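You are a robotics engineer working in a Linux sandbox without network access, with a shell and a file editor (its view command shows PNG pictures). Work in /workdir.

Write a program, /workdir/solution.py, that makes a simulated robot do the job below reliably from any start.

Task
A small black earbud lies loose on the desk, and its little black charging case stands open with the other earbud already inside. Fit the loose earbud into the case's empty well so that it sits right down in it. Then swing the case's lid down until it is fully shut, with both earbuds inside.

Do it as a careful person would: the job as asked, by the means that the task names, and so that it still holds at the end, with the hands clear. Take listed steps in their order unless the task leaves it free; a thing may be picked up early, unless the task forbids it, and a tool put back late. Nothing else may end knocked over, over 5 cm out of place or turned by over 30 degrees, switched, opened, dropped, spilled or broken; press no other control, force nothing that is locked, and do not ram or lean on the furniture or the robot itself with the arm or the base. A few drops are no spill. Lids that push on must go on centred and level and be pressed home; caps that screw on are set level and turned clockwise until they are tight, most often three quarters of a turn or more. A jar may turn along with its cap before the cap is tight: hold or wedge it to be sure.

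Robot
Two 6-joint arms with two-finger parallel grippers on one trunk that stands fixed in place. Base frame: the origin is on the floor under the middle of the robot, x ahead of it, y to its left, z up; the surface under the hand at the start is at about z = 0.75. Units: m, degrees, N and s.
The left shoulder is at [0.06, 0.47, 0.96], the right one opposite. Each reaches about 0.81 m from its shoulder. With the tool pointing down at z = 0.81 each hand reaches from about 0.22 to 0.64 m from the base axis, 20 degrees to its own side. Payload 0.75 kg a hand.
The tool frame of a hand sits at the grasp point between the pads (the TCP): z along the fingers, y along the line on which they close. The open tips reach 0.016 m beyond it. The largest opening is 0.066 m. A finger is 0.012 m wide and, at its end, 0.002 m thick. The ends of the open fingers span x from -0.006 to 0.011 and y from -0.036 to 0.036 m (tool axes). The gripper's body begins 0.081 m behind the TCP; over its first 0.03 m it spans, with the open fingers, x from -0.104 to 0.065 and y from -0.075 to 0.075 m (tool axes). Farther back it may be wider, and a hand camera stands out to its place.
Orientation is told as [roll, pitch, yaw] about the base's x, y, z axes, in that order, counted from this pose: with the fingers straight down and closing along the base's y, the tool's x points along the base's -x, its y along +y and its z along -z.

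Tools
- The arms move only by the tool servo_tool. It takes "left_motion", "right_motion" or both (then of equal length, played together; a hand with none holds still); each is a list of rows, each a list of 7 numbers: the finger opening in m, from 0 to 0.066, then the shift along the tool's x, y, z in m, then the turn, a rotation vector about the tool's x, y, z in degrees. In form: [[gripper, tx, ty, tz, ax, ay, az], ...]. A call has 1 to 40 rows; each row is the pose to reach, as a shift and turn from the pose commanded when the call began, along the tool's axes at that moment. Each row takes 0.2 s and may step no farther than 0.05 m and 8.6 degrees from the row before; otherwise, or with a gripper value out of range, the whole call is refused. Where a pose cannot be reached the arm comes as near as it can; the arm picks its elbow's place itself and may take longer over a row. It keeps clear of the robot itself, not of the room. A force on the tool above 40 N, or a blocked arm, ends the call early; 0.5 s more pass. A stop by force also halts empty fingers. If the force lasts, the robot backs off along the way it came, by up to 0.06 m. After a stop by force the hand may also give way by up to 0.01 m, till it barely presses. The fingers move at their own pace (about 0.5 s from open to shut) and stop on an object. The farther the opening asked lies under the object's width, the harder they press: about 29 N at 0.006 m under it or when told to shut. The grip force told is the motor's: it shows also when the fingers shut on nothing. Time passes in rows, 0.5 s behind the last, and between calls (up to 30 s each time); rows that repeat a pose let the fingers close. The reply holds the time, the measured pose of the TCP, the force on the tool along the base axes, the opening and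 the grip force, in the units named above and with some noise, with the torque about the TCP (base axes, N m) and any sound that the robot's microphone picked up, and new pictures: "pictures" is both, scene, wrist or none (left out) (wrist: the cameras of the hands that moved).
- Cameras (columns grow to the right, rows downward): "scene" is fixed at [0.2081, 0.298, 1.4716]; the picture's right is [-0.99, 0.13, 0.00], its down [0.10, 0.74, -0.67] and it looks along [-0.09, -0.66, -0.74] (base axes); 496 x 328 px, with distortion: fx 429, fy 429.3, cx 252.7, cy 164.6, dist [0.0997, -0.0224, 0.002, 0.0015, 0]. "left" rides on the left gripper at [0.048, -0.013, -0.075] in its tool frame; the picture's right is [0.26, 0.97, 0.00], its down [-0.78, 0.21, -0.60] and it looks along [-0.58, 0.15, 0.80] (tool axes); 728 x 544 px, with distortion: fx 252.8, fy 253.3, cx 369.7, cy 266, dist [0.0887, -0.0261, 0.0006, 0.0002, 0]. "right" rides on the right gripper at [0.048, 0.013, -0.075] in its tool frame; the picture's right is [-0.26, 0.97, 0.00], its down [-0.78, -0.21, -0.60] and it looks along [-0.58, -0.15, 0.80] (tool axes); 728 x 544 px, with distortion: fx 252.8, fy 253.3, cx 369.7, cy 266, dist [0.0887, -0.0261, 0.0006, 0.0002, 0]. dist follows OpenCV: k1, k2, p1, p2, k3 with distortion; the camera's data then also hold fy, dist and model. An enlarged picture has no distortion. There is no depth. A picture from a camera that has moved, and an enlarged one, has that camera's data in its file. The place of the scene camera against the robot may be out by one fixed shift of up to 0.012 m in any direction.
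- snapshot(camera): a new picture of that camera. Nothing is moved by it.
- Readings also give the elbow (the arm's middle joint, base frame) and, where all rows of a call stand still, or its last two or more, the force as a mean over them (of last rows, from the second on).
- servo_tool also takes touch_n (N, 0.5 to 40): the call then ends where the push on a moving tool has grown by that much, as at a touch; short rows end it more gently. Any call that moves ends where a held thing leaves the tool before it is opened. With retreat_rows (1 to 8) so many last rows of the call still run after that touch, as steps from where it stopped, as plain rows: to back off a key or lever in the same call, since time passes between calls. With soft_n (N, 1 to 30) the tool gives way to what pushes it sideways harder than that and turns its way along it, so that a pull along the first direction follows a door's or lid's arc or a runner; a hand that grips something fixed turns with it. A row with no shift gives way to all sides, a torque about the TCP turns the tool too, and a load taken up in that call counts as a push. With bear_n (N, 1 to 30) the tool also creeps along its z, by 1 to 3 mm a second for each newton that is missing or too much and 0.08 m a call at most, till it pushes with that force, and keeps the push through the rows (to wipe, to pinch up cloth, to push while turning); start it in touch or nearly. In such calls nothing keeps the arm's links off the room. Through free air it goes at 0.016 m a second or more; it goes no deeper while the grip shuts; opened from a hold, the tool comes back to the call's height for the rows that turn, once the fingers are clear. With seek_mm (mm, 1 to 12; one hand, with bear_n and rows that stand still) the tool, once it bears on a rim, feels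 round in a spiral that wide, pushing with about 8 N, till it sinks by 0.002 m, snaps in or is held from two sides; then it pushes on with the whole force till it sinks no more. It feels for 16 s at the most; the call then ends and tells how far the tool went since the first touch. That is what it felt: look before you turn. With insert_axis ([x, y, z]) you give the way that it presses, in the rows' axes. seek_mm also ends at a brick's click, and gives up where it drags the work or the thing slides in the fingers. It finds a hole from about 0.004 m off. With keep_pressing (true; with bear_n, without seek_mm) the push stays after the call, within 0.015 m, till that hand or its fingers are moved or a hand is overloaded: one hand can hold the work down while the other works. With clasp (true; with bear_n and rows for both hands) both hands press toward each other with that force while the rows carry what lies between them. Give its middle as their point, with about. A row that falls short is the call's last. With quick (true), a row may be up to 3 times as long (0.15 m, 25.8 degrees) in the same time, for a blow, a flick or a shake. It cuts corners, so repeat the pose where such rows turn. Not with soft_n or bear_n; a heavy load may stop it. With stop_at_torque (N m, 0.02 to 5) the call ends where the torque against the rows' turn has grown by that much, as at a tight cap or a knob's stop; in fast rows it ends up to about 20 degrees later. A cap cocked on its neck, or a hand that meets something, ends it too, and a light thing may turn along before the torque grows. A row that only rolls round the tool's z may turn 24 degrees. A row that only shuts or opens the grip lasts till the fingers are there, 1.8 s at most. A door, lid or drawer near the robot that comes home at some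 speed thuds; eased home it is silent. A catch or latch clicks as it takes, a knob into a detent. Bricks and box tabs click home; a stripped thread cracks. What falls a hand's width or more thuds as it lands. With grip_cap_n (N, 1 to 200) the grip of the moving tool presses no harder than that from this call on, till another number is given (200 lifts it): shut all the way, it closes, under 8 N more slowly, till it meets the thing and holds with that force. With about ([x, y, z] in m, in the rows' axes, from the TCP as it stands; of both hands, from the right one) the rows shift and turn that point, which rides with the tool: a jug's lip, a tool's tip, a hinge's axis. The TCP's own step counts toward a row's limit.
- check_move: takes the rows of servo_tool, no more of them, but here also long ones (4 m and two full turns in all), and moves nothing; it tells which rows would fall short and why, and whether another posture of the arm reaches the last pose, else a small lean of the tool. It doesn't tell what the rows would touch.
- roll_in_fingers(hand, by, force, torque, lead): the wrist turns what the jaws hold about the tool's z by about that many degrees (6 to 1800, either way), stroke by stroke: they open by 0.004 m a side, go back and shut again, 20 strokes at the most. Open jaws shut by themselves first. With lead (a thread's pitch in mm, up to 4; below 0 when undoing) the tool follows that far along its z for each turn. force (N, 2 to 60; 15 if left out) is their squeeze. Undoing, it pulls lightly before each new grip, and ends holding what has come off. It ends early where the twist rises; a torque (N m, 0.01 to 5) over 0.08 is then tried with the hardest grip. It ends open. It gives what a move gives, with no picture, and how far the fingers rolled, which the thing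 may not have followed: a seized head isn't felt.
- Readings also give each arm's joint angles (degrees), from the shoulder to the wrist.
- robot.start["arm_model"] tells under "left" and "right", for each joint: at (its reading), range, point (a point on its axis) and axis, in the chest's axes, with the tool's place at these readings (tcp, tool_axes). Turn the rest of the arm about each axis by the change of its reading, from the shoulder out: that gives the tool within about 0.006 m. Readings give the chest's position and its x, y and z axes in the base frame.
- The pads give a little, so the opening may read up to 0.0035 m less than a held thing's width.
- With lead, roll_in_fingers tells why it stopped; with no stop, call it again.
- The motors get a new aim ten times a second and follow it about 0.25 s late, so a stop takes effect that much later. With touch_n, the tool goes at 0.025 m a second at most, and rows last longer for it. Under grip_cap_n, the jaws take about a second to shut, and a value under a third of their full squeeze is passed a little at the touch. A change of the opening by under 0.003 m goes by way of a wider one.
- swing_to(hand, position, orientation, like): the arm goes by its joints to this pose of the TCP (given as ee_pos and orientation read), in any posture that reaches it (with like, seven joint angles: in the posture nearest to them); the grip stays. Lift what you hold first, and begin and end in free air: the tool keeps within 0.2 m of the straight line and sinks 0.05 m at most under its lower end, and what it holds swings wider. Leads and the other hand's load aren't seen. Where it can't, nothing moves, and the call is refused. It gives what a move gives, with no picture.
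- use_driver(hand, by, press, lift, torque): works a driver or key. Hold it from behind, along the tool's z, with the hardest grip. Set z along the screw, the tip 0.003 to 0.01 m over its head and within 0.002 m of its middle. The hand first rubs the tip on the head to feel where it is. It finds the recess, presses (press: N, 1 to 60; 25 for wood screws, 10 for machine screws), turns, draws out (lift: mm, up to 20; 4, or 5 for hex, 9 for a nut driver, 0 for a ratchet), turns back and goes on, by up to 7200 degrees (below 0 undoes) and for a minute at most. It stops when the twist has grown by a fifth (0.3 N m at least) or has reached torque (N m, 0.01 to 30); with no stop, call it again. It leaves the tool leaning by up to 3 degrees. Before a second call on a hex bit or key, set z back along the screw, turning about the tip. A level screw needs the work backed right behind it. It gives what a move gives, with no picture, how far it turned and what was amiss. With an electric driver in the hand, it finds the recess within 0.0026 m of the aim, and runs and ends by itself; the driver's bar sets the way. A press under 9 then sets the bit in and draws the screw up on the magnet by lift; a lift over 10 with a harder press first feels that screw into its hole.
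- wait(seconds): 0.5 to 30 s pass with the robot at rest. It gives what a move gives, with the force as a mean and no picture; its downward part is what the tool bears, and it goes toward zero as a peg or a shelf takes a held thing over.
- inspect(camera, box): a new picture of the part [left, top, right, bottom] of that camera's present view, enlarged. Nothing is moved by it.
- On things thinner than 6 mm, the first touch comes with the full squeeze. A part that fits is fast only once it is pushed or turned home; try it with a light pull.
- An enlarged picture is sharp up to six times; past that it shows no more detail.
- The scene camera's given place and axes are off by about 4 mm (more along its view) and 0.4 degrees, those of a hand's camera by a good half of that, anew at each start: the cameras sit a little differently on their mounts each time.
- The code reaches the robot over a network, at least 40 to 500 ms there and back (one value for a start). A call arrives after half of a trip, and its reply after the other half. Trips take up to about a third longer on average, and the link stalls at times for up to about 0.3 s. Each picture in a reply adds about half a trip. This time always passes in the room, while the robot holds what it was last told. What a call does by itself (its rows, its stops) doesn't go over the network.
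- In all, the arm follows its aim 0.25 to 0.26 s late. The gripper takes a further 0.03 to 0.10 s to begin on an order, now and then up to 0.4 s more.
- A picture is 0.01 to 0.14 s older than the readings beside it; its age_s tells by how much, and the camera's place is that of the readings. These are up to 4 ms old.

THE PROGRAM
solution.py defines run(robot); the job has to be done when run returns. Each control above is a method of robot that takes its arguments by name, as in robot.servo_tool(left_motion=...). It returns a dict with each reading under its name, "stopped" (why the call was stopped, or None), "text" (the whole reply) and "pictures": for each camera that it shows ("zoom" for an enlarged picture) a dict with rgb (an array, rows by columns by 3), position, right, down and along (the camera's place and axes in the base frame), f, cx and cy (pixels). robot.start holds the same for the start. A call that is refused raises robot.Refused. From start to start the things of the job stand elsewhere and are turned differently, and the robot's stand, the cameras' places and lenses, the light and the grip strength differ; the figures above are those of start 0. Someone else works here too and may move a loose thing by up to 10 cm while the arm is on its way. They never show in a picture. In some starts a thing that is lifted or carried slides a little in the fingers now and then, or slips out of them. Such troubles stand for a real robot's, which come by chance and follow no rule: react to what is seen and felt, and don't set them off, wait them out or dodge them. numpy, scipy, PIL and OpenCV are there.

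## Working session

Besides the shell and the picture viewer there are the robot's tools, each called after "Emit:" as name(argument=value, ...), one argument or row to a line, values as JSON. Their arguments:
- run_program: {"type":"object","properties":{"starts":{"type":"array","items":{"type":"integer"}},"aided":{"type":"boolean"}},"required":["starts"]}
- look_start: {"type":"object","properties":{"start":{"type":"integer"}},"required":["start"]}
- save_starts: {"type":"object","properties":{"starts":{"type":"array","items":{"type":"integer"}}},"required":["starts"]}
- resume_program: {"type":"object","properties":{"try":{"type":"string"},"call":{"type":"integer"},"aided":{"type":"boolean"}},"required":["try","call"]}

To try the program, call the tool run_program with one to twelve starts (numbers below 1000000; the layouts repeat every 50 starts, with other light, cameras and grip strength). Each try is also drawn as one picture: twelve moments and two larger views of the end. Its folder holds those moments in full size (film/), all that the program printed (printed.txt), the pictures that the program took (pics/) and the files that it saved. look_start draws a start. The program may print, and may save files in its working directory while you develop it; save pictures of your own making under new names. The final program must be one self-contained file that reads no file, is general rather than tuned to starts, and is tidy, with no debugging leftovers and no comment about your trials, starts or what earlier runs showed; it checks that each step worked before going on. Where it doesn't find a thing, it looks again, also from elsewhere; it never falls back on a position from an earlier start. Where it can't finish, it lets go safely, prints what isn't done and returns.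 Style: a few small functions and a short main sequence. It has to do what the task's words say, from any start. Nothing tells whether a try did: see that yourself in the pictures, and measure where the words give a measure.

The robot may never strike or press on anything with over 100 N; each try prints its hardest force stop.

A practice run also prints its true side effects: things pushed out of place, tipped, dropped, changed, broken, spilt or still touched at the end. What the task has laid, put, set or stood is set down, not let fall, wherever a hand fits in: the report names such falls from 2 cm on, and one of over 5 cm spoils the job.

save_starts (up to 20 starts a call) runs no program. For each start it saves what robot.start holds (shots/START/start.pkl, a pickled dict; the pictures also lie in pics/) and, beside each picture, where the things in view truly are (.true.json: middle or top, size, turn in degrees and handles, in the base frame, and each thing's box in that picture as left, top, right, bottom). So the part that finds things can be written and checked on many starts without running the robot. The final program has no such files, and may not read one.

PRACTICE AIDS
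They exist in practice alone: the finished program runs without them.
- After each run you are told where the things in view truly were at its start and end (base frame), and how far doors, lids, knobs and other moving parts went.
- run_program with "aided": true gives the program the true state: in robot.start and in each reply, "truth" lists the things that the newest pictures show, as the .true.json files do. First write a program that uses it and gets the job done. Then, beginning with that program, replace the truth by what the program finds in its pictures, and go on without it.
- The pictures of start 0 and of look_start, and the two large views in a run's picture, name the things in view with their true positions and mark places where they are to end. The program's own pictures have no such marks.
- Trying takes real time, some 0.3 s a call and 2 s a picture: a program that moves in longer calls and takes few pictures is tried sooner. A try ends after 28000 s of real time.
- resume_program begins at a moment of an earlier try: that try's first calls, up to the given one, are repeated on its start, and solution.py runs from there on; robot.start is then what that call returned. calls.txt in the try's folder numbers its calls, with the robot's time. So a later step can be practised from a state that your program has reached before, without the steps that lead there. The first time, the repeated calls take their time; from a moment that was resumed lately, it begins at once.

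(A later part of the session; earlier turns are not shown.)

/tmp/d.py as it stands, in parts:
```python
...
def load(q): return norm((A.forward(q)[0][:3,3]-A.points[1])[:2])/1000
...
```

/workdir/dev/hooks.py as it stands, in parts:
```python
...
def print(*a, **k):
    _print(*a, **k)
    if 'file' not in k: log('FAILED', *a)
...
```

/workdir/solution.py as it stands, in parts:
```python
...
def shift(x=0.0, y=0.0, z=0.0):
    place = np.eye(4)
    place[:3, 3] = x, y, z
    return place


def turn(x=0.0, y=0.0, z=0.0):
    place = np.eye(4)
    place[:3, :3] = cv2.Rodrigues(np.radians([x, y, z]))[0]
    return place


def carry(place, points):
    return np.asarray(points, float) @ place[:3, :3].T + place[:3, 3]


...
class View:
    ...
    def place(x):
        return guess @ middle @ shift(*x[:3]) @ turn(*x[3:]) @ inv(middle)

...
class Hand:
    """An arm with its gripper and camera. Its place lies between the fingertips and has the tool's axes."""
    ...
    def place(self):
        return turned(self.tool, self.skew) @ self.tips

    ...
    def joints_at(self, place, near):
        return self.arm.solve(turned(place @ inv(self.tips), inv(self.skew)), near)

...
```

View /tmp/m.png

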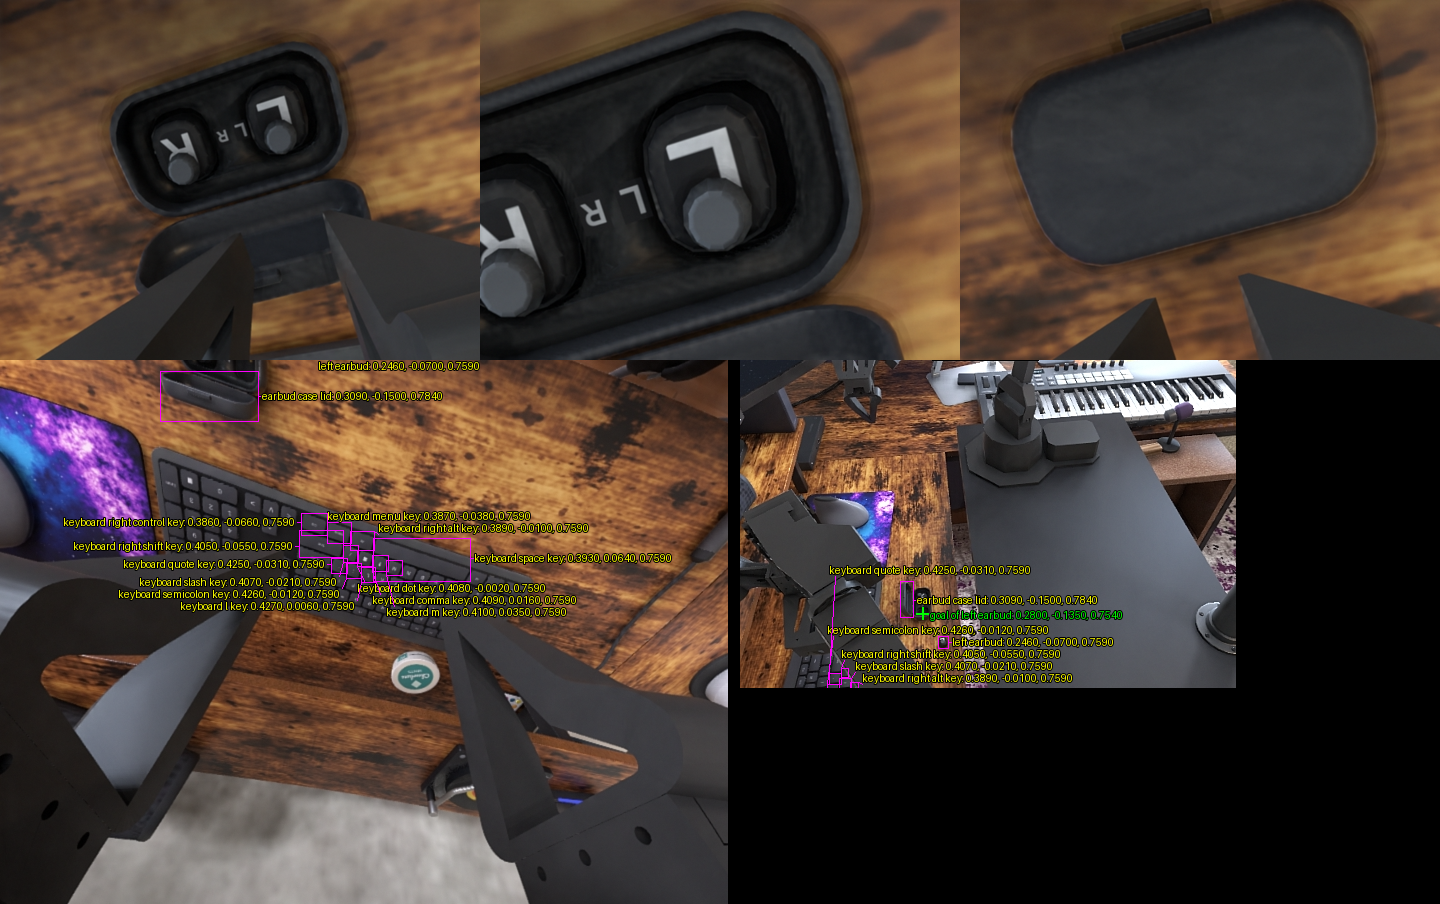

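```bash
cd /workdir && ls shots | tr '\n' ' '; echo; python3 - <<'E'
import pickle,glob,numpy as np
import solution as S
class R: pass
for f in sorted(glob.glob('shots/*/start.pkl'),key=lambda f:int(f.split('/')[1])):
    st=pickle.load(open(f,'rb'))
    r=R(); r.start=st
    h=S.Hand(r,'left')
    cam=np.array(st['pictures']['scene']['position'])*1000
    def chain(joints):
        link,pts=np.eye(4),[]
        for point,axis,by in zip(h.arm.points,h.arm.axes,joints-h.arm.at):
            pts.append(S.carry(link,point)); link=link@S.shift(*point)@S.turn(*axis*by)@S.shift(*-point)
        pts.append((link@h.arm.tool)[:3,3]); return np.array(pts)
    def dmin(j):
        p=chain(j); q=np.vstack([np.linspace(a,b,20) for a,b in zip(p,p[1:])]); return np.linalg.norm(q-cam,axis=1).min()
    out=[]
    for park in [(300,250),(300,400),(330,470)]:
        out.append(int(dmin(h.joints_at(S.shift(*park,970)@S.DOWN,h.joints))))
    print(f.split('/')[1],cam.round().astype(int),np.round(st['pictures']['scene']['along'],2),'hand',h.place[:3,3].round().astype(int),int(dmin(h.joints)),out)
E
```

```text
0 1 10 11 12 13 130 14 15 16 17 18 19 2 20 21 22 23 24 25 26 27 28 29 3 30 31 32 33 34 35 36 37 38 39 4 5 6 7 8 9 
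0 [ 208  298 1472] [-0.09 -0.66 -0.74] hand [352  -2 960] 363 [251, 288, 297]
1 [-288 -461 1328] [ 0.69  0.53 -0.5 ] hand [348  52 974] 829 [934, 993, 990]
2 [-184 -395 1456] [ 0.56  0.45 -0.69] hand [287 -12 922] 685 [851, 920, 914]
3 [-334 -332 1379] [ 0.79  0.19 -0.58] hand [351   1 942] 793 [874, 895, 893]
4 [-159 -519 1357] [ 0.48  0.65 -0.59] hand [286 -17 921] 706 [913, 1017, 1013]
5 [-255 -350 1421] [ 0.64  0.44 -0.63] hand [ 285   38 1025] 690 [849, 890, 886]
6 [-221 -290 1499] [ 0.6   0.31 -0.74] hand [352  -5 965] 717 [808, 842, 838]
7 [-187 -265 1454] [ 0.64  0.23 -0.73] hand [284 -37 921] 614 [754, 797, 792]
8 [-243 -409 1426] [ 0.7   0.34 -0.63] hand [ 288  -11 1026] 690 [888, 943, 938]
9 [-314 -397 1348] [ 0.76  0.37 -0.53] hand [286 -12 922] 744 [905, 943, 940]
10 [-157 -480 1432] [ 0.49  0.57 -0.66] hand [350  25 954] 763 [896, 990, 985]
11 [ 425  379 1406] [-0.29 -0.63 -0.72] hand [287  -3 922] 378 [278, 253, 256]
12 [ 457  264 1416] [-0.38 -0.51 -0.77] hand [286 -14 921] 382 [277, 308, 332]
13 [-216 -302 1505] [ 0.61  0.32 -0.72] hand [347  54 966] 741 [816, 853, 849]
14 [-227 -528 1352] [ 0.6   0.59 -0.55] hand [286 -23 968] 739 [955, 1042, 1037]
15 [-236 -541 1258] [ 0.66  0.6  -0.44] hand [285 -28 922] 741 [959, 1053, 1048]
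16 [-127 -522 1417] [ 0.39  0.66 -0.64] hand [286 -14 922] 712 [913, 1021, 1018]
17 [-161 -342 1460] [ 0.59  0.3  -0.75] hand [351  -2 944] 686 [800, 865, 859]
18 [-276 -500 1312] [ 0.68  0.55 -0.48] hand [ 287   18 1026] 769 [955, 1026, 1022]
19 [ -11  327 1475] [ 0.31 -0.54 -0.78] hand [349  47 991] 360 [261, 263, 259]
20 [-196 -458 1352] [ 0.64  0.49 -0.59] hand [284 -42 920] 671 [881, 968, 962]
21 [-325 -242 1467] [ 0.71  0.2  -0.68] hand [282 -52 922] 718 [821, 827, 826]
22 [-225 -348 1452] [ 0.58  0.45 -0.67] hand [351  20 943] 746 [838, 885, 881]
23 [-222 -391 1451] [ 0.62  0.4  -0.68] hand [284 -38 921] 693 [869, 924, 920]
24 [-347 -312 1276] [ 0.8   0.37 -0.47] hand [349  43 983] 782 [854, 875, 874]
25 [ 117 -747 1291] [ 0.01  0.86 -0.5 ] hand [283 -45 922] 736 [1020, 1167, 1218]
26 [  45  265 1467] [ 0.22 -0.55 -0.8 ] hand [ 288    8 1033] 329 [272, 295, 287]
27 [ -30  378 1263] [ 0.35 -0.79 -0.5 ] hand [285 -26 922] 251 [135, 115, 117]
28 [ -22  373 1467] [ 0.26 -0.63 -0.73] hand [287  -5 922] 374 [241, 234, 232]
29 [ -61  442 1272] [ 0.36 -0.79 -0.49] hand [351  13 988] 307 [148, 93, 107]
30 [-100 -509 1471] [ 0.41  0.56 -0.72] hand [283 -49 921] 686 [905, 1014, 1010]
31 [-298 -456 1290] [ 0.72  0.51 -0.48] hand [286   7 923] 762 [932, 990, 987]
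32 [-107 -344 1474] [ 0.5   0.46 -0.73] hand [348  50 989] 660 [776, 858, 853]
33 [-140 -531 1410] [ 0.42  0.66 -0.62] hand [286 -12 921] 725 [925, 1032, 1027]
34 [ -33  400 1346] [ 0.27 -0.75 -0.6 ] hand [285 -36 922] 331 [152, 127, 130]
35 [  71  218 1448] [ 0.18 -0.57 -0.8 ] hand [286 -28 922] 326 [279, 317, 312]
36 [-149 -529 1420] [ 0.48  0.6  -0.64] hand [286 -18 922] 727 [930, 1033, 1028]
37 [-258 -332 1484] [ 0.63  0.34 -0.69] hand [286 -10 922] 723 [855, 887, 884]
38 [-347 -374 1311] [ 0.78  0.38 -0.49] hand [ 288   12 1023] 747 [904, 932, 930]
39 [ -30  426 1288] [ 0.31 -0.79 -0.53] hand [287  -2 922] 264 [121, 80, 87]
130 [-466 -661 1522] [ 0.63  0.55 -0.55] hand [350  -8 961] 1101 [1237, 1268, 1266]
```

Emit:
run_program(
  starts=[40,41,42,43,44,45,46,47,48,49],
  aided=false,
)

```text
start 40: the program ran to its end; ended at 672 s after 381 calls; force stops 0; side effects: none; picture: runs/033_start40/film.png
truly, at the start (base frame, m): left earbud middle [0.257, -0.035, 0.759], turned -105.0 degrees; left earbud well top [0.28, -0.135, 0.754], turned -88.0 degrees; earbud case lid middle [0.309, -0.15, 0.784], turned to 105.0 degrees (shut 0.0, open 105.0); left monitor power button middle [0.493, -0.266, 1.101], slid to -0.0 (shut 0.0, open 0.002); keyboard right alt key middle [0.389, -0.01, 0.759], slid to -0.0 (shut 0.0, open 0.002); keyboard menu key middle [0.387, -0.038, 0.759], slid to -0.0 (shut 0.0, open 0.002); keyboard right control key middle [0.386, -0.066, 0.759], slid to -0.0 (shut 0.0, open 0.002); right monitor middle [0.356, -0.529, 1.235], turned to -0.0 degrees (shut 0.0, open 14.0); keyboard slash key middle [0.407, -0.021, 0.759], slid to -0.0 (shut 0.0, open 0.002); keyboard dot key middle [0.408, -0.002, 0.759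], slid to -0.0 (shut 0.0, open 0.002); keyboard right shift key middle [0.405, -0.055, 0.759], slid to -0.0 (shut 0.0, open 0.002); keyboard left arrow key middle [0.384, -0.093, 0.759], slid to -0.0 (shut 0.0, open 0.002); keyboard comma key middle [0.409, 0.016, 0.759], slid to -0.0 (shut 0.0, open 0.002); keyboard space key middle [0.393, 0.064, 0.759], slid to -0.0 (shut 0.0, open 0.002); keyboard m key middle [0.41, 0.035, 0.759], slid to -0.0 (shut 0.0, open 0.002); keyboard down arrow key middle [0.383, -0.112, 0.759], slid to -0.0 (shut 0.0, open 0.002)
truly, at the end (base frame, m): left earbud middle [0.257, -0.04, 0.759], turned -102.0 degrees; left earbud well top [0.263, -0.117, 0.754], turned -88.0 degrees; earbud case lid middle [0.292, -0.132, 0.784], turned to 105.0 degrees (shut 0.0, open 105.0); cord sleeve middle [0.316, 0.349, 0.758], turned -87.0 degrees; upper mouse button middle [0.474, -0.408, 0.813], slid to -0.0 (shut 0.0, open 0.001); keyboard control key middle [0.4, 0.184, 0.759], slid to -0.0 (shut 0.0, open 0.002); upright mouse middle [0.448, -0.395, 0.792], turned -102.0 degrees; keyboard function key middle [0.398, 0.158, 0.759], slid to -0.0 (shut 0.0, open 0.002); keyboard shift key middle [0.418, 0.176, 0.759], slid to -0.0 (shut 0.0, open 0.002); keyboard keypad enter key middle [0.387, -0.209, 0.759], slid to -0.0 (shut 0.0, open 0.002); headphone lead middle [0.403, 0.353, 0.758]; keyboard alt key middle [0.397, 0.135, 0.759], slid to -0.0 (shut 0.0, open 0.002); mouse mat middle [0.446, -0.363, 0.751], turned -94.0 degrees; keyboard caps lock key middle [0.437, 0.179, 0.759], slid to -0.0 (shut 0.0, open 0.002); keyboard keypad dot key middle [0.379, -0.19, 0.759], slid to -0.0 (shut 0.0, open 0.002); keyboard z key middle [0.416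, 0.146, 0.759], slid to -0.0 (shut 0.0, open 0.002)
truly, parts that move: earbud case lid turns from 0 (shut) to 105 (open) degrees: 105 at the start, 104.4 to 105 on the way, 105 at the end; left monitor power button slides from 0 (shut) to 2 (open) mm: -0 at the start, -0 to -0 on the way, -0 at the end; keyboard right alt key slides from 0 (shut) to 2 (open) mm: -0 at the start, -0 to -0 on the way, -0 at the end; keyboard menu key slides from 0 (shut) to 2 (open) mm: -0 at the start, -0 to -0 on the way, -0 at the end; keyboard right control key slides from 0 (shut) to 2 (open) mm: -0 at the start, -0 to -0 on the way, -0 at the end; right monitor turns from 0 (shut) to 14 (open) degrees: -0 at the start, -0 to -0 on the way, -0 at the end; keyboard slash key slides from 0 (shut) to 2 (open) mm: -0 at the start, -0 to -0 on the way, -0 at the end; keyboard dot key slides from 0 (shut) to 2 (open) mm: -0 at the start, -0 to -0 on the way, -0 at the end
Trouble: the earbud does not go into the well
Trouble: the hand does not come to rest over the earbud
Trouble: the hand does not come to rest over the earbud
Trouble: the hand does not come to rest over the earbud
Trouble: the hand does not come to rest over the earbud
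Trouble: the hand does not come to rest over the earbud
Trouble: the hand does not come to rest over the earbud
Not done: the earbud is not in its well and the lid is not shut

start 41: the program ran to its end; ended at 235 s after 132 calls; force stops 0; side effects: monitor right is still touched; picture: runs/033_start41/film.png
truly, at the start (base frame, m): left earbud middle [0.26, -0.01, 0.759], turned -85.0 degrees; left earbud well top [0.23, -0.135, 0.754], turned -88.0 degrees; earbud case lid middle [0.259, -0.15, 0.784], turned to 105.0 degrees (shut 0.0, open 105.0); left monitor power button middle [0.443, -0.266, 1.101], slid to -0.0 (shut 0.0, open 0.002); keyboard menu key middle [0.337, -0.038, 0.759], slid to -0.0 (shut 0.0, open 0.002); keyboard right control key middle [0.336, -0.066, 0.759], slid to -0.0 (shut 0.0, open 0.002); keyboard right alt key middle [0.339, -0.01, 0.759], slid to -0.0 (shut 0.0, open 0.002); keyboard right shift key middle [0.355, -0.055, 0.759], slid to -0.0 (shut 0.0, open 0.002); keyboard slash key middle [0.357, -0.021, 0.759], slid to -0.0 (shut 0.0, open 0.002); keyboard left arrow key middle [0.334, -0.093, 0.759], slid to -0.0 (shut 0.0, open 0.002); keyboard dot key middle [0.358, -0.002, 0.759], slid to -0.0 (shut 0.0, open 0.002); keyboard quote key middle [0.375, -0.031, 0.759], slid to -0.0 (shut 0.0, open 0.002); keyboard enter key middle [0.373, -0.061, 0.759], slid to -0.0 (shut 0.0, open 0.002); keyboard down arrow key middle [0.333, -0.112, 0.759], slid to -0.0 (shut 0.0, open 0.002); keyboard comma key middle [0.359, 0.016, 0.759], slid to -0.0 (shut 0.0, open 0.002); keyboard semicolon key middle [0.376, -0.012, 0.759], slid to -0.0 (shut 0.0, open 0.002)
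truly, at the end (base frame, m): left earbud middle [0.225, -0.135, 0.763], turned -90.0 degrees; left earbud well top [0.226, -0.134, 0.754], turned -88.0 degrees; earbud case lid middle [0.225, -0.149, 0.777], turned to -0.0 degrees (shut 0.0, open 105.0); left monitor power button middle [0.443, -0.266, 1.101], slid to -0.0 (shut 0.0, open 0.002); upper mouse button middle [0.424, -0.408, 0.813], slid to -0.0 (shut 0.0, open 0.001); upright mouse middle [0.398, -0.395, 0.792], turned -102.0 degrees; keyboard control key middle [0.35, 0.184, 0.759], slid to -0.0 (shut 0.0, open 0.002); keyboard shift key middle [0.368, 0.176, 0.759], slid to -0.0 (shut 0.0, open 0.002); keyboard function key middle [0.348, 0.158, 0.759], slid to -0.0 (shut 0.0, open 0.002); cord sleeve middle [0.266, 0.349, 0.758], turned -87.0 degrees; mouse mat middle [0.396, -0.363, 0.751], turned -94.0 degrees; keyboard caps lock key middle [0.387, 0.179, 0.759], slid to -0.0 (shut 0.0, open 0.002); headphone lead middle [0.353, 0.353, 0.758]; keyboard tab key middle [0.405, 0.181, 0.759], slid to -0.0 (shut 0.0, open 0.002); keyboard z key middle [0.366, 0.146, 0.759], slid to -0.0 (shut 0.0, open 0.002); keyboard keypad enter key middle [0.337, -0.209, 0.759], slid to -0.0 (shut 0.0, open 0.002)
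truly, parts that move: earbud case lid turns from 0 (shut) to 105 (open) degrees: 105 at the start, -0 to 105 on the way, -0 at the end; left monitor power button slides from 0 (shut) to 2 (open) mm: -0 at the start, -0 to -0 on the way, -0 at the end; keyboard menu key slides from 0 (shut) to 2 (open) mm: -0 at the start, -0 to -0 on the way, -0 at the end; keyboard right control key slides from 0 (shut) to 2 (open) mm: -0 at the start, -0 to -0 on the way, -0 at the end; keyboard right alt key slides from 0 (shut) to 2 (open) mm: -0 at the start, -0 to -0 on the way, -0 at the end; keyboard right shift key slides from 0 (shut) to 2 (open) mm: -0 at the start, -0 to -0 on the way, -0 at the end; keyboard slash key slides from 0 (shut) to 2 (open) mm: -0 at the start, -0 to -0 on the way, -0 at the end; keyboard left arrow key slides from 0 (shut) to 2 (open) mm: -0 at the start, -0 to -0 on the way, -0 at the end
Trouble: the earbud is not to be seen as and where it should be

start 42: the program ran to its end; ended at 196 s after 97 calls; force stops 0; side effects: none; picture: runs/033_start42/film.png
truly, at the start (base frame, m): left earbud middle [0.322, 0.038, 0.759], turned -74.0 degrees; left earbud well top [0.28, -0.135, 0.754], turned -88.0 degrees; earbud case lid middle [0.309, -0.15, 0.784], turned to 105.0 degrees (shut 0.0, open 105.0); upper mouse button middle [0.474, -0.408, 0.813], slid to -0.0 (shut 0.0, open 0.001); upright mouse middle [0.448, -0.395, 0.792], turned -102.0 degrees; left monitor middle [0.535, -0.027, 1.23], turned to -0.0 degrees (shut 0.0, open 14.0); keyboard keypad enter key middle [0.387, -0.209, 0.759], slid to -0.0 (shut 0.0, open 0.002); mouse mat middle [0.446, -0.363, 0.751], turned -94.0 degrees; keyboard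 keypad dot key middle [0.379, -0.19, 0.759], slid to -0.0 (shut 0.0, open 0.002); right monitor middle [0.356, -0.529, 1.235], turned to -0.0 degrees (shut 0.0, open 14.0); keyboard keypad three key middle [0.397, -0.191, 0.759], slid to -0.0 (shut 0.0, open 0.002); keyboard keypad plus key middle [0.424, -0.211, 0.759], slid to -0.0 (shut 0.0, open 0.002); right earbud middle [0.28, -0.165, 0.763], turned -90.0 degrees; keyboard keypad six key middle [0.416, -0.192, 0.759], slid to -0.0 (shut 0.0, open 0.002); keyboard keypad two key middle [0.398, -0.173, 0.759], slid to -0.0 (shut 0.0, open 0.002); keyboard keypad zero key middle [0.38, -0.163, 0.759], slid to -0.0 (shut 0.0, open 0.002)
truly, at the end (base frame, m): left earbud middle [0.274, -0.134, 0.763], turned -89.0 degrees; left earbud well top [0.275, -0.133, 0.754], turned -88.0 degrees; earbud case lid middle [0.275, -0.148, 0.777], turned to -0.0 degrees (shut 0.0, open 105.0); cord sleeve middle [0.316, 0.349, 0.758], turned -87.0 degrees; keyboard control key middle [0.4, 0.184, 0.759], slid to -0.0 (shut 0.0, open 0.002); upright mouse middle [0.448, -0.395, 0.792], turned -102.0 degrees; keyboard function key middle [0.398, 0.158, 0.759], slid to -0.0 (shut 0.0, open 0.002); headphone lead middle [0.403, 0.353, 0.758]; keyboard keypad enter key middle [0.387, -0.209, 0.759], slid to -0.0 (shut 0.0, open 0.002); keyboard shift key middle [0.418, 0.176, 0.759], slid to -0.0 (shut 0.0, open 0.002); mouse mat middle [0.446, -0.363, 0.751], turned -94.0 degrees; keyboard keypad dot key middle [0.379, -0.19, 0.759], slid to -0.0 (shut 0.0, open 0.002); keyboard alt key middle [0.397, 0.135, 0.759], slid to -0.0 (shut 0.0, open 0.002); keyboard caps lock key middle [0.437, 0.179, 0.759], slid to -0.0 (shut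 0.0, open 0.002); keyboard z key middle [0.416, 0.146, 0.759], slid to -0.0 (shut 0.0, open 0.002); right earbud middle [0.275, -0.164, 0.763], turned -90.0 degrees
truly, parts that move: earbud case lid turns from 0 (shut) to 105 (open) degrees: 105 at the start, -0 to 105 on the way, -0 at the end; upper mouse button slides from 0 (shut) to 1 (open) mm: -0 at the start, -0 to -0 on the way, -0 at the end; left monitor turns from 0 (shut) to 14 (open) degrees: -0 at the start, -0 to -0 on the way, -0 at the end; keyboard keypad enter key slides from 0 (shut) to 2 (open) mm: -0 at the start, -0 to -0 on the way, -0 at the end; keyboard keypad dot key slides from 0 (shut) to 2 (open) mm: -0 at the start, -0 to -0 on the way, -0 at the end; right monitor turns from 0 (shut) to 14 (open) degrees: -0 at the start, -0 to -0 on the way, -0 at the end; keyboard keypad three key slides from 0 (shut) to 2 (open) mm: -0 at the start, -0 to -0 on the way, -0 at the end; keyboard keypad plus key slides from 0 (shut) to 2 (open) mm: -0 at the start, -0 to -0 on the way, -0 at the end
Trouble: the earbud is not to be seen as and where it should be

start 43: the program ran to its end; ended at 236 s after 109 calls; force stops 0; side effects: none; picture: runs/033_start43/film.png
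truly, at the start (base frame, m): left earbud middle [0.233, -0.119, 0.759], turned 26.0 degrees; left earbud well top [0.28, -0.185, 0.754], turned -88.0 degrees; earbud case lid middle [0.309, -0.2, 0.784], turned to 105.0 degrees (shut 0.0, open 105.0); keyboard space key middle [0.393, 0.014, 0.759], slid to -0.0 (shut 0.0, open 0.002); keyboard right alt key middle [0.389, -0.06, 0.759], slid to -0.0 (shut 0.0, open 0.002); keyboard m key middle [0.41, -0.015, 0.759], slid to -0.0 (shut 0.0, open 0.002); keyboard comma key middle [0.409, -0.034, 0.759], slid to -0.0 (shut 0.0, open 0.002); keyboard n key middle [0.411, 0.003, 0.759], slid to -0.0 (shut 0.0, open 0.002); keyboard menu key middle [0.387, -0.088, 0.759], slid to -0.0 (shut 0.0, open 0.002); keyboard dot key middle [0.408, -0.052, 0.759], slid to -0.0 (shut 0.0, open 0.002); keyboard b key middle [0.412, 0.022, 0.759], slid to -0.0 (shut 0.0, open 0.002); keyboard slash key middle [0.407, -0.071, 0.759], slid to -0.0 (shut 0.0, open 0.002); keyboard v key middle [0.413, 0.04, 0.759], slid to -0.0 (shut 0.0, open 0.002); keyboard k key middle [0.428, -0.025, 0.759], slid to -0.0 (shut 0.0, open 0.002); keyboard j key middle [0.429, -0.007, 0.759], slid to -0.0 (shut 0.0, open 0.002); keyboard l key middle [0.427, -0.044, 0.759], slid to -0.0 (shut 0.0, open 0.002)
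truly, at the end (base frame, m): left earbud middle [0.277, -0.183, 0.763], turned -88.0 degrees; left earbud well top [0.278, -0.181, 0.754], turned -86.0 degrees; earbud case lid middle [0.279, -0.196, 0.777], turned to -0.0 degrees (shut 0.0, open 105.0); cord sleeve middle [0.316, 0.299, 0.758], turned -87.0 degrees; keyboard keypad enter key middle [0.387, -0.259, 0.759], slid to -0.0 (shut 0.0, open 0.002); headphone lead middle [0.403, 0.303, 0.758]; keyboard keypad dot key middle [0.379, -0.24, 0.759], slid to -0.0 (shut 0.0, open 0.002); right earbud middle [0.278, -0.211, 0.763], turned -89.0 degrees; keyboard keypad three key middle [0.397, -0.241, 0.759], slid to -0.0 (shut 0.0, open 0.002); keyboard keypad plus key middle [0.424, -0.261, 0.759], slid to -0.0 (shut 0.0, open 0.002); keyboard keypad zero key middle [0.38, -0.213, 0.759], slid to -0.0 (shut 0.0, open 0.002); earbud case middle [0.279, -0.196, 0.759], turned -88.0 degrees; keyboard keypad six key middle [0.416, -0.242, 0.759], slid to -0.0 (shut 0.0, open 0.002); keyboard keypad two key middle [0.398, -0.223, 0.759], slid to -0.0 (shut 0.0, open 0.002); keyboard keypad five key middle [0.417, -0.224, 0.759], slid to -0.0 (shut 0.0, open 0.002); keyboard control key middle [0.4, 0.134, 0.759], slid to -0.0 (shut 0.0, open 0.002)
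truly, parts that move: earbud case lid turns from 0 (shut) to 105 (open) degrees: 105 at the start, -0 to 105 on the way, -0 at the end; keyboard space key slides from 0 (shut) to 2 (open) mm: -0 at the start, -0 to -0 on the way, -0 at the end; keyboard right alt key slides from 0 (shut) to 2 (open) mm: -0 at the start, -0 to -0 on the way, -0 at the end; keyboard m key slides from 0 (shut) to 2 (open) mm: -0 at the start, -0 to -0 on the way, -0 at the end; keyboard comma key slides from 0 (shut) to 2 (open) mm: -0 at the start, -0 to -0 on the way, -0 at the end; keyboard n key slides from 0 (shut) to 2 (open) mm: -0 at the start, -0 to -0 on the way, -0 at the end; keyboard menu key slides from 0 (shut) to 2 (open) mm: -0 at the start, -0 to -0 on the way, -0 at the end; keyboard dot key slides from 0 (shut) to 2 (open) mm: -0 at the start, -0 to -0 on the way, -0 at the end
Trouble: the earbud is not to be seen as and where it should be

start 44: the program ran to its end; ended at 155 s after 78 calls; force stops 0; side effects: none; picture: runs/033_start44/film.png
truly, at the start (base frame, m): left earbud middle [0.234, -0.018, 0.759], turned 20.0 degrees; left earbud well top [0.28, -0.185, 0.754], turned -88.0 degrees; earbud case lid middle [0.309, -0.2, 0.784], turned to 105.0 degrees (shut 0.0, open 105.0); keyboard right alt key middle [0.389, -0.06, 0.759], slid to -0.0 (shut 0.0, open 0.002); keyboard space key middle [0.393, 0.014, 0.759], slid to -0.0 (shut 0.0, open 0.002); keyboard menu key middle [0.387, -0.088, 0.759], slid to -0.0 (shut 0.0, open 0.002); keyboard comma key middle [0.409, -0.034, 0.759], slid to -0.0 (shut 0.0, open 0.002); keyboard m key middle [0.41, -0.015, 0.759], slid to -0.0 (shut 0.0, open 0.002); keyboard dot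 key middle [0.408, -0.052, 0.759], slid to -0.0 (shut 0.0, open 0.002); keyboard n key middle [0.411, 0.003, 0.759], slid to -0.0 (shut 0.0, open 0.002); keyboard slash key middle [0.407, -0.071, 0.759], slid to -0.0 (shut 0.0, open 0.002); keyboard b key middle [0.412, 0.022, 0.759], slid to -0.0 (shut 0.0, open 0.002); keyboard right control key middle [0.386, -0.116, 0.759], slid to -0.0 (shut 0.0, open 0.002); keyboard k key middle [0.428, -0.025, 0.759], slid to -0.0 (shut 0.0, open 0.002); keyboard l key middle [0.427, -0.044, 0.759], slid to -0.0 (shut 0.0, open 0.002); keyboard v key middle [0.413, 0.04, 0.759], slid to -0.0 (shut 0.0, open 0.002)
truly, at the end (base frame, m): left earbud middle [0.279, -0.184, 0.763], turned -90.0 degrees; left earbud well top [0.279, -0.183, 0.754], turned -88.0 degrees; earbud case lid middle [0.279, -0.198, 0.777], turned to -0.0 degrees (shut 0.0, open 105.0); left monitor power button middle [0.493, -0.316, 1.101], slid to -0.0 (shut 0.0, open 0.002); cord sleeve middle [0.316, 0.299, 0.758], turned -87.0 degrees; keyboard keypad enter key middle [0.387, -0.259, 0.759], slid to -0.0 (shut 0.0, open 0.002); headphone lead middle [0.403, 0.303, 0.758]; right earbud middle [0.28, -0.214, 0.763], turned -90.0 degrees; keyboard keypad dot key middle [0.379, -0.24, 0.759], slid to -0.0 (shut 0.0, open 0.002); keyboard keypad three key middle [0.397, -0.241, 0.759], slid to -0.0 (shut 0.0, open 0.002); keyboard keypad plus key middle [0.424, -0.261, 0.759], slid to -0.0 (shut 0.0, open 0.002); earbud case middle [0.279, -0.198, 0.759], turned -90.0 degrees; keyboard keypad zero key middle [0.38, -0.213, 0.759], slid to -0.0 (shut 0.0, open 0.002); keyboard keypad six key middle [0.416, -0.242, 0.759], slid to -0.0 (shut 0.0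, open 0.002); keyboard keypad two key middle [0.398, -0.223, 0.759], slid to -0.0 (shut 0.0, open 0.002); keyboard control key middle [0.4, 0.134, 0.759], slid to -0.0 (shut 0.0, open 0.002)
truly, parts that move: earbud case lid turns from 0 (shut) to 105 (open) degrees: 105 at the start, -0 to 105 on the way, -0 at the end; keyboard right alt key slides from 0 (shut) to 2 (open) mm: -0 at the start, -0 to -0 on the way, -0 at the end; keyboard space key slides from 0 (shut) to 2 (open) mm: -0 at the start, -0 to -0 on the way, -0 at the end; keyboard menu key slides from 0 (shut) to 2 (open) mm: -0 at the start, -0 to -0 on the way, -0 at the end; keyboard comma key slides from 0 (shut) to 2 (open) mm: -0 at the start, -0 to -0 on the way, -0 at the end; keyboard m key slides from 0 (shut) to 2 (open) mm: -0 at the start, -0 to -0 on the way, -0 at the end; keyboard dot key slides from 0 (shut) to 2 (open) mm: -0 at the start, -0 to -0 on the way, -0 at the end; keyboard n key slides from 0 (shut) to 2 (open) mm: -0 at the start, -0 to -0 on the way, -0 at the end

start 45: the program ran to its end; ended at 129 s after 67 calls; force stops 0; side effects: none; picture: runs/033_start45/film.png
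truly, at the start (base frame, m): left earbud middle [0.314, -0.098, 0.759], turned -46.0 degrees; left earbud well top [0.28, -0.185, 0.754], turned -88.0 degrees; earbud case lid middle [0.309, -0.2, 0.784], turned to 105.0 degrees (shut 0.0, open 105.0); keyboard right alt key middle [0.389, -0.06, 0.759], slid to -0.0 (shut 0.0, open 0.002); keyboard menu key middle [0.387, -0.088, 0.759], slid to -0.0 (shut 0.0, open 0.002); keyboard space key middle [0.393, 0.014, 0.759], slid to -0.0 (shut 0.0, open 0.002); keyboard dot key middle [0.408, -0.052, 0.759], slid to -0.0 (shut 0.0, open 0.002); keyboard comma key middle [0.409, -0.034, 0.759], slid to -0.0 (shut 0.0, open 0.002); keyboard slash key middle [0.407, -0.071, 0.759], slid to -0.0 (shut 0.0, open 0.002); keyboard right control key middle [0.386, -0.116, 0.759], slid to -0.0 (shut 0.0, open 0.002); keyboard m key middle [0.41, -0.015, 0.759], slid to -0.0 (shut 0.0, open 0.002); keyboard n key middle [0.411, 0.003, 0.759], slid to -0.0 (shut 0.0, open 0.002); keyboard right shift key middle [0.405, -0.105, 0.759], slid to -0.0 (shut 0.0, open 0.002); keyboard b key middle [0.412, 0.022, 0.759], slid to -0.0 (shut 0.0, open 0.002); keyboard l key middle [0.427, -0.044, 0.759], slid to -0.0 (shut 0.0, open 0.002); keyboard semicolon key middle [0.426, -0.062, 0.759], slid to -0.0 (shut 0.0, open 0.002)
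truly, at the end (base frame, m): left earbud middle [0.276, -0.185, 0.763], turned -89.0 degrees; left earbud well top [0.277, -0.184, 0.754], turned -86.0 degrees; earbud case lid middle [0.277, -0.199, 0.777], turned to -0.0 degrees (shut 0.0, open 105.0); cord sleeve middle [0.316, 0.299, 0.758], turned -87.0 degrees; headphone lead middle [0.403, 0.303, 0.758]; keyboard keypad enter key middle [0.387, -0.259, 0.759], slid to -0.0 (shut 0.0, open 0.002); keyboard keypad dot key middle [0.379, -0.24, 0.759], slid to -0.0 (shut 0.0, open 0.002); right earbud middle [0.277, -0.214, 0.763], turned -91.0 degrees; keyboard keypad three key middle [0.397, -0.241, 0.759], slid to -0.0 (shut 0.0, open 0.002); keyboard keypad plus key middle [0.424, -0.261, 0.759], slid to -0.0 (shut 0.0, open 0.002); earbud case middle [0.277, -0.199, 0.759], turned -88.0 degrees; keyboard keypad zero key middle [0.38, -0.213, 0.759], slid to -0.0 (shut 0.0, open 0.002); keyboard keypad six key middle [0.416, -0.242, 0.759], slid to -0.0 (shut 0.0, open 0.002); keyboard keypad two key middle [0.398, -0.223, 0.759], slid to -0.0 (shut 0.0, open 0.002); keyboard control key middle [0.4, 0.134, 0.759], slid to -0.0 (shut 0.0, open 0.002); upper mouse button middle [0.474, -0.458, 0.813], slid to -0.0 (shut 0.0, open 0.001)
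truly, parts that move: earbud case lid turns from 0 (shut) to 105 (open) degrees: 105 at the start, -0 to 105 on the way, -0 at the end; keyboard right alt key slides from 0 (shut) to 2 (open) mm: -0 at the start, -0 to -0 on the way, -0 at the end; keyboard menu key slides from 0 (shut) to 2 (open) mm: -0 at the start, -0 to -0 on the way, -0 at the end; keyboard space key slides from 0 (shut) to 2 (open) mm: -0 at the start, -0 to -0 on the way, -0 at the end; keyboard dot key slides from 0 (shut) to 2 (open) mm: -0 at the start, -0 to -0 on the way, -0 at the end; keyboard comma key slides from 0 (shut) to 2 (open) mm: -0 at the start, -0 to -0 on the way, -0 at the end; keyboard slash key slides from 0 (shut) to 2 (open) mm: -0 at the start, -0 to -0 on the way, -0 at the end; keyboard right control key slides from 0 (shut) to 2 (open) mm: -0 at the start, -0 to -0 on the way, -0 at the end

start 46: the program ran to its end; ended at 170 s after 89 calls; force stops 0; side effects: none; picture: runs/033_start46/film.png
truly, at the start (base frame, m): left earbud middle [0.279, 0.006, 0.759], turned -39.0 degrees; left earbud well top [0.23, -0.185, 0.754], turned -88.0 degrees; earbud case lid middle [0.259, -0.2, 0.784], turned to 105.0 degrees (shut 0.0, open 105.0); keyboard right alt key middle [0.339, -0.06, 0.759], slid to -0.0 (shut 0.0, open 0.002); keyboard space key middle [0.343, 0.014, 0.759], slid to -0.0 (shut 0.0, open 0.002); keyboard comma key middle [0.359, -0.034, 0.759], slid to -0.0 (shut 0.0, open 0.002); keyboard dot key middle [0.358, -0.052, 0.759], slid to -0.0 (shut 0.0, open 0.002); keyboard m key middle [0.36, -0.015, 0.759], slid to -0.0 (shut 0.0, open 0.002); keyboard menu key middle [0.337, -0.088, 0.759], slid to -0.0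 (shut 0.0, open 0.002); keyboard slash key middle [0.357, -0.071, 0.759], slid to -0.0 (shut 0.0, open 0.002); keyboard n key middle [0.361, 0.003, 0.759], slid to -0.0 (shut 0.0, open 0.002); keyboard b key middle [0.362, 0.022, 0.759], slid to -0.0 (shut 0.0, open 0.002); keyboard l key middle [0.377, -0.044, 0.759], slid to -0.0 (shut 0.0, open 0.002); keyboard k key middle [0.378, -0.025, 0.759], slid to -0.0 (shut 0.0, open 0.002); keyboard semicolon key middle [0.376, -0.062, 0.759], slid to -0.0 (shut 0.0, open 0.002); keyboard j key middle [0.379, -0.007, 0.759], slid to -0.0 (shut 0.0, open 0.002)
truly, at the end (base frame, m): left earbud middle [0.228, -0.183, 0.763], turned -88.0 degrees; left earbud well top [0.228, -0.182, 0.754], turned -86.0 degrees; earbud case lid middle [0.229, -0.197, 0.777], turned to -0.0 degrees (shut 0.0, open 105.0); keyboard keypad enter key middle [0.337, -0.259, 0.759], slid to -0.0 (shut 0.0, open 0.002); cord sleeve middle [0.266, 0.299, 0.758], turned -87.0 degrees; keyboard keypad dot key middle [0.329, -0.24, 0.759], slid to -0.0 (shut 0.0, open 0.002); headphone lead middle [0.353, 0.303, 0.758]; keyboard keypad three key middle [0.347, -0.241, 0.759], slid to -0.0 (shut 0.0, open 0.002); keyboard keypad plus key middle [0.374, -0.261, 0.759], slid to -0.0 (shut 0.0, open 0.002); upper mouse button middle [0.424, -0.458, 0.813], slid to -0.0 (shut 0.0, open 0.001); keyboard keypad six key middle [0.366, -0.242, 0.759], slid to -0.0 (shut 0.0, open 0.002); keyboard keypad two key middle [0.348, -0.223, 0.759], slid to -0.0 (shut 0.0, open 0.002); keyboard keypad nine key middle [0.384, -0.244, 0.759], slid to -0.0 (shut 0.0, open 0.002); keyboard keypad zero key middle [0.33, -0.213, 0.759], slid to -0.0 (shut 0.0, open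 0.002); keyboard keypad minus key middle [0.402, -0.263, 0.759], slid to -0.0 (shut 0.0, open 0.002); keyboard keypad five key middle [0.367, -0.224, 0.759], slid to -0.0 (shut 0.0, open 0.002)
truly, parts that move: earbud case lid turns from 0 (shut) to 105 (open) degrees: 105 at the start, -0 to 105 on the way, -0 at the end; keyboard right alt key slides from 0 (shut) to 2 (open) mm: -0 at the start, -0 to -0 on the way, -0 at the end; keyboard space key slides from 0 (shut) to 2 (open) mm: -0 at the start, -0 to -0 on the way, -0 at the end; keyboard comma key slides from 0 (shut) to 2 (open) mm: -0 at the start, -0 to -0 on the way, -0 at the end; keyboard dot key slides from 0 (shut) to 2 (open) mm: -0 at the start, -0 to -0 on the way, -0 at the end; keyboard m key slides from 0 (shut) to 2 (open) mm: -0 at the start, -0 to -0 on the way, -0 at the end; keyboard menu key slides from 0 (shut) to 2 (open) mm: -0 at the start, -0 to -0 on the way, -0 at the end; keyboard slash key slides from 0 (shut) to 2 (open) mm: -0 at the start, -0 to -0 on the way, -0 at the end
Trouble: the earbud is not to be seen as and where it should be

start 47: the program ran to its end; ended at 119 s after 65 calls; force stops 0; side effects: none; picture: runs/033_start47/film.png
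truly, at the start (base frame, m): left earbud middle [0.325, -0.056, 0.759], turned -39.0 degrees; left earbud well top [0.28, -0.135, 0.754], turned -88.0 degrees; earbud case lid middle [0.309, -0.15, 0.784], turned to 105.0 degrees (shut 0.0, open 105.0); keyboard right alt key middle [0.389, -0.01, 0.759], slid to -0.0 (shut 0.0, open 0.002); keyboard menu key middle [0.387, -0.038, 0.759], slid to -0.0 (shut 0.0, open 0.002); keyboard right control key middle [0.386, -0.066, 0.759], slid to -0.0 (shut 0.0, open 0.002); keyboard slash key middle [0.407, -0.021, 0.759], slid to -0.0 (shut 0.0, open 0.002); keyboard dot key middle [0.408, -0.002, 0.759], slid to -0.0 (shut 0.0, open 0.002); keyboard right shift key middle [0.405, -0.055, 0.759], slid to -0.0 (shut 0.0, open 0.002); keyboard comma key middle [0.409, 0.016, 0.759], slid to -0.0 (shut 0.0, open 0.002); keyboard left arrow key middle [0.384, -0.093, 0.759], slid to -0.0 (shut 0.0, open 0.002); keyboard space key middle [0.393, 0.064, 0.759], slid to -0.0 (shut 0.0, open 0.002); keyboard m key middle [0.41, 0.035, 0.759], slid to -0.0 (shut 0.0, open 0.002); keyboard semicolon key middle [0.426, -0.012, 0.759], slid to -0.0 (shut 0.0, open 0.002); keyboard quote key middle [0.425, -0.031, 0.759], slid to -0.0 (shut 0.0, open 0.002); keyboard down arrow key middle [0.383, -0.112, 0.759], slid to -0.0 (shut 0.0, open 0.002)
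truly, at the end (base frame, m): left earbud middle [0.276, -0.135, 0.763], turned -89.0 degrees; left earbud well top [0.276, -0.134, 0.754], turned -86.0 degrees; earbud case lid middle [0.276, -0.149, 0.777], turned to -0.0 degrees (shut 0.0, open 105.0); cord sleeve middle [0.316, 0.349, 0.758], turned -87.0 degrees; keyboard control key middle [0.4, 0.184, 0.759], slid to -0.0 (shut 0.0, open 0.002); keyboard function key middle [0.398, 0.158, 0.759], slid to -0.0 (shut 0.0, open 0.002); upright mouse middle [0.448, -0.395, 0.792], turned -102.0 degrees; keyboard shift key middle [0.418, 0.176, 0.759], slid to -0.0 (shut 0.0, open 0.002); headphone lead middle [0.403, 0.353, 0.758]; keyboard keypad enter key middle [0.387, -0.209, 0.759], slid to -0.0 (shut 0.0, open 0.002); keyboard alt key middle [0.397, 0.135, 0.759], slid to -0.0 (shut 0.0, open 0.002); keyboard caps lock key middle [0.437, 0.179, 0.759], slid to -0.0 (shut 0.0, open 0.002); keyboard z key middle [0.416, 0.146, 0.759], slid to -0.0 (shut 0.0, open 0.002); mouse mat middle [0.446, -0.363, 0.751], turned -94.0 degrees; keyboard keypad dot key middle [0.379, -0.19, 0.759], slid to -0.0 (shut 0.0, open 0.002); keyboard a key middle [0.435, 0.154, 0.759], slid to -0.0 (shut 0.0, open 0.002)
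truly, parts that move: earbud case lid turns from 0 (shut) to 105 (open) degrees: 105 at the start, -0 to 105 on the way, -0 at the end; keyboard right alt key slides from 0 (shut) to 2 (open) mm: -0 at the start, -0 to -0 on the way, -0 at the end; keyboard menu key slides from 0 (shut) to 2 (open) mm: -0 at the start, -0 to -0 on the way, -0 at the end; keyboard right control key slides from 0 (shut) to 2 (open) mm: -0 at the start, -0 to -0 on the way, -0 at the end; keyboard slash key slides from 0 (shut) to 2 (open) mm: -0 at the start, -0 to -0 on the way, -0 at the end; keyboard dot key slides from 0 (shut) to 2 (open) mm: -0 at the start, -0 to -0 on the way, -0 at the end; keyboard right shift key slides from 0 (shut) to 2 (open) mm: -0 at the start, -0 to -0 on the way, -0 at the end; keyboard comma key slides from 0 (shut) to 2 (open) mm: -0 at the start, -0 to -0 on the way, -0 at the end

start 48: the program ran to its end; ended at 231 s after 123 calls; force stops 0; side effects: none; picture: runs/033_start48/film.png
truly, at the start (base frame, m): left earbud middle [0.304, -0.037, 0.759], turned 12.0 degrees; left earbud well top [0.28, -0.135, 0.754], turned -88.0 degrees; earbud case lid middle [0.309, -0.15, 0.784], turned to 105.0 degrees (shut 0.0, open 105.0); keyboard menu key middle [0.387, -0.038, 0.759], slid to -0.0 (shut 0.0, open 0.002); keyboard right alt key middle [0.389, -0.01, 0.759], slid to -0.0 (shut 0.0, open 0.002); keyboard right control key middle [0.386, -0.066, 0.759], slid to -0.0 (shut 0.0, open 0.002); keyboard left arrow key middle [0.384, -0.093, 0.759], slid to -0.0 (shut 0.0, open 0.002); keyboard slash key middle [0.407, -0.021, 0.759], slid to -0.0 (shut 0.0, open 0.002); keyboard right shift key middle [0.405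, -0.055, 0.759], slid to -0.0 (shut 0.0, open 0.002); keyboard dot key middle [0.408, -0.002, 0.759], slid to -0.0 (shut 0.0, open 0.002); earbud case middle [0.28, -0.15, 0.759], turned -90.0 degrees; keyboard comma key middle [0.409, 0.016, 0.759], slid to -0.0 (shut 0.0, open 0.002); keyboard down arrow key middle [0.383, -0.112, 0.759], slid to -0.0 (shut 0.0, open 0.002); keyboard m key middle [0.41, 0.035, 0.759], slid to -0.0 (shut 0.0, open 0.002); right earbud middle [0.28, -0.165, 0.763], turned -90.0 degrees; keyboard space key middle [0.393, 0.064, 0.759], slid to -0.0 (shut 0.0, open 0.002)
truly, at the end (base frame, m): left earbud middle [0.275, -0.135, 0.763], turned -90.0 degrees; left earbud well top [0.275, -0.134, 0.754], turned -88.0 degrees; earbud case lid middle [0.275, -0.149, 0.777], turned to -0.0 degrees (shut 0.0, open 105.0); cord sleeve middle [0.316, 0.349, 0.758], turned -87.0 degrees; keyboard control key middle [0.4, 0.184, 0.759], slid to -0.0 (shut 0.0, open 0.002); upper mouse button middle [0.474, -0.408, 0.813], slid to -0.0 (shut 0.0, open 0.001); keyboard function key middle [0.398, 0.158, 0.759], slid to -0.0 (shut 0.0, open 0.002); keyboard shift key middle [0.418, 0.176, 0.759], slid to -0.0 (shut 0.0, open 0.002); upright mouse middle [0.448, -0.395, 0.792], turned -102.0 degrees; keyboard alt key middle [0.397, 0.135, 0.759], slid to -0.0 (shut 0.0, open 0.002); keyboard caps lock key middle [0.437, 0.179, 0.759], slid to -0.0 (shut 0.0, open 0.002); keyboard z key middle [0.416, 0.146, 0.759], slid to -0.0 (shut 0.0, open 0.002); keyboard keypad enter key middle [0.387, -0.209, 0.759], slid to -0.0 (shut 0.0, open 0.002); headphone lead middle [0.403, 0.353, 0.758]; keyboard a key middle [0.435, 0.154, 0.759], slid to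 -0.0 (shut 0.0, open 0.002); keyboard x key middle [0.415, 0.127, 0.759], slid to -0.0 (shut 0.0, open 0.002)
truly, parts that move: earbud case lid turns from 0 (shut) to 105 (open) degrees: 105 at the start, -0 to 105 on the way, -0 at the end; keyboard menu key slides from 0 (shut) to 2 (open) mm: -0 at the start, -0 to -0 on the way, -0 at the end; keyboard right alt key slides from 0 (shut) to 2 (open) mm: -0 at the start, -0 to -0 on the way, -0 at the end; keyboard right control key slides from 0 (shut) to 2 (open) mm: -0 at the start, -0 to -0 on the way, -0 at the end; keyboard left arrow key slides from 0 (shut) to 2 (open) mm: -0 at the start, -0 to -0 on the way, -0 at the end; keyboard slash key slides from 0 (shut) to 2 (open) mm: -0 at the start, -0 to -0 on the way, -0 at the end; keyboard right shift key slides from 0 (shut) to 2 (open) mm: -0 at the start, -0 to -0 on the way, -0 at the end; keyboard dot key slides from 0 (shut) to 2 (open) mm: -0 at the start, -0 to -0 on the way, -0 at the end
Trouble: the earbud is not to be seen as and where it should be

start 49: the program ran to its end; ended at 186 s after 96 calls; force stops 0; side effects: none; picture: runs/033_start49/film.png
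truly, at the start (base frame, m): left earbud middle [0.332, -0.048, 0.759], turned 160.0 degrees; left earbud well top [0.28, -0.135, 0.754], turned -88.0 degrees; earbud case lid middle [0.309, -0.15, 0.784], turned to 105.0 degrees (shut 0.0, open 105.0); left monitor power button middle [0.493, -0.266, 1.101], slid to -0.0 (shut 0.0, open 0.002); keyboard menu key middle [0.387, -0.038, 0.759], slid to -0.0 (shut 0.0, open 0.002); keyboard right alt key middle [0.389, -0.01, 0.759], slid to -0.0 (shut 0.0, open 0.002); keyboard right control key middle [0.386, -0.066, 0.759], slid to -0.0 (shut 0.0, open 0.002); keyboard slash key middle [0.407, -0.021, 0.759], slid to -0.0 (shut 0.0, open 0.002); keyboard left arrow key middle [0.384, -0.093, 0.759], slid to -0.0 (shut 0.0, open 0.002); keyboard right shift key middle [0.405, -0.055, 0.759], slid to -0.0 (shut 0.0, open 0.002); keyboard dot key middle [0.408, -0.002, 0.759], slid to -0.0 (shut 0.0, open 0.002); keyboard comma key middle [0.409, 0.016, 0.759], slid to -0.0 (shut 0.0, open 0.002); keyboard down arrow key middle [0.383, -0.112, 0.759], slid to -0.0 (shut 0.0, open 0.002); earbud case middle [0.28, -0.15, 0.759], turned -90.0 degrees; keyboard m key middle [0.41, 0.035, 0.759], slid to -0.0 (shut 0.0, open 0.002); keyboard space key middle [0.393, 0.064, 0.759], slid to -0.0 (shut 0.0, open 0.002)
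truly, at the end (base frame, m): left earbud middle [0.277, -0.134, 0.763], turned -90.0 degrees; left earbud well top [0.277, -0.133, 0.754], turned -88.0 degrees; earbud case lid middle [0.277, -0.148, 0.777], turned to -0.0 degrees (shut 0.0, open 105.0); left monitor power button middle [0.493, -0.266, 1.101], slid to -0.0 (shut 0.0, open 0.002); cord sleeve middle [0.316, 0.349, 0.758], turned -87.0 degrees; keyboard control key middle [0.4, 0.184, 0.759], slid to -0.0 (shut 0.0, open 0.002); keyboard function key middle [0.398, 0.158, 0.759], slid to -0.0 (shut 0.0, open 0.002); keyboard shift key middle [0.418, 0.176, 0.759], slid to -0.0 (shut 0.0, open 0.002); upright mouse middle [0.448, -0.395, 0.792], turned -102.0 degrees; headphone lead middle [0.403, 0.353, 0.758]; keyboard alt key middle [0.397, 0.135, 0.759], slid to -0.0 (shut 0.0, open 0.002); keyboard caps lock key middle [0.437, 0.179, 0.759], slid to -0.0 (shut 0.0, open 0.002); keyboard keypad enter key middle [0.387, -0.209, 0.759], slid to -0.0 (shut 0.0, open 0.002); keyboard tab key middle [0.455, 0.18, 0.759], slid to -0.0 (shut 0.0, open 0.002); keyboard keypad dot key middle [0.379, -0.19, 0.759], slid to -0.0 (shut 0.0, open 0.002); mouse mat middle [0.446, -0.363, 0.751], turned -94.0 degrees
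truly, parts that move: earbud case lid turns from 0 (shut) to 105 (open) degrees: 105 at the start, -0 to 105 on the way, -0 at the end; left monitor power button slides from 0 (shut) to 2 (open) mm: -0 at the start, -0 to -0 on the way, -0 at the end; keyboard menu key slides from 0 (shut) to 2 (open) mm: -0 at the start, -0 to -0 on the way, -0 at the end; keyboard right alt key slides from 0 (shut) to 2 (open) mm: -0 at the start, -0 to -0 on the way, -0 at the end; keyboard right control key slides from 0 (shut) to 2 (open) mm: -0 at the start, -0 to -0 on the way, -0 at the end; keyboard slash key slides from 0 (shut) to 2 (open) mm: -0 at the start, -0 to -0 on the way, -0 at the end; keyboard left arrow key slides from 0 (shut) to 2 (open) mm: -0 at the start, -0 to -0 on the way, -0 at the end; keyboard right shift key slides from 0 (shut) to 2 (open) mm: -0 at the start, -0 to -0 on the way, -0 at the end
```

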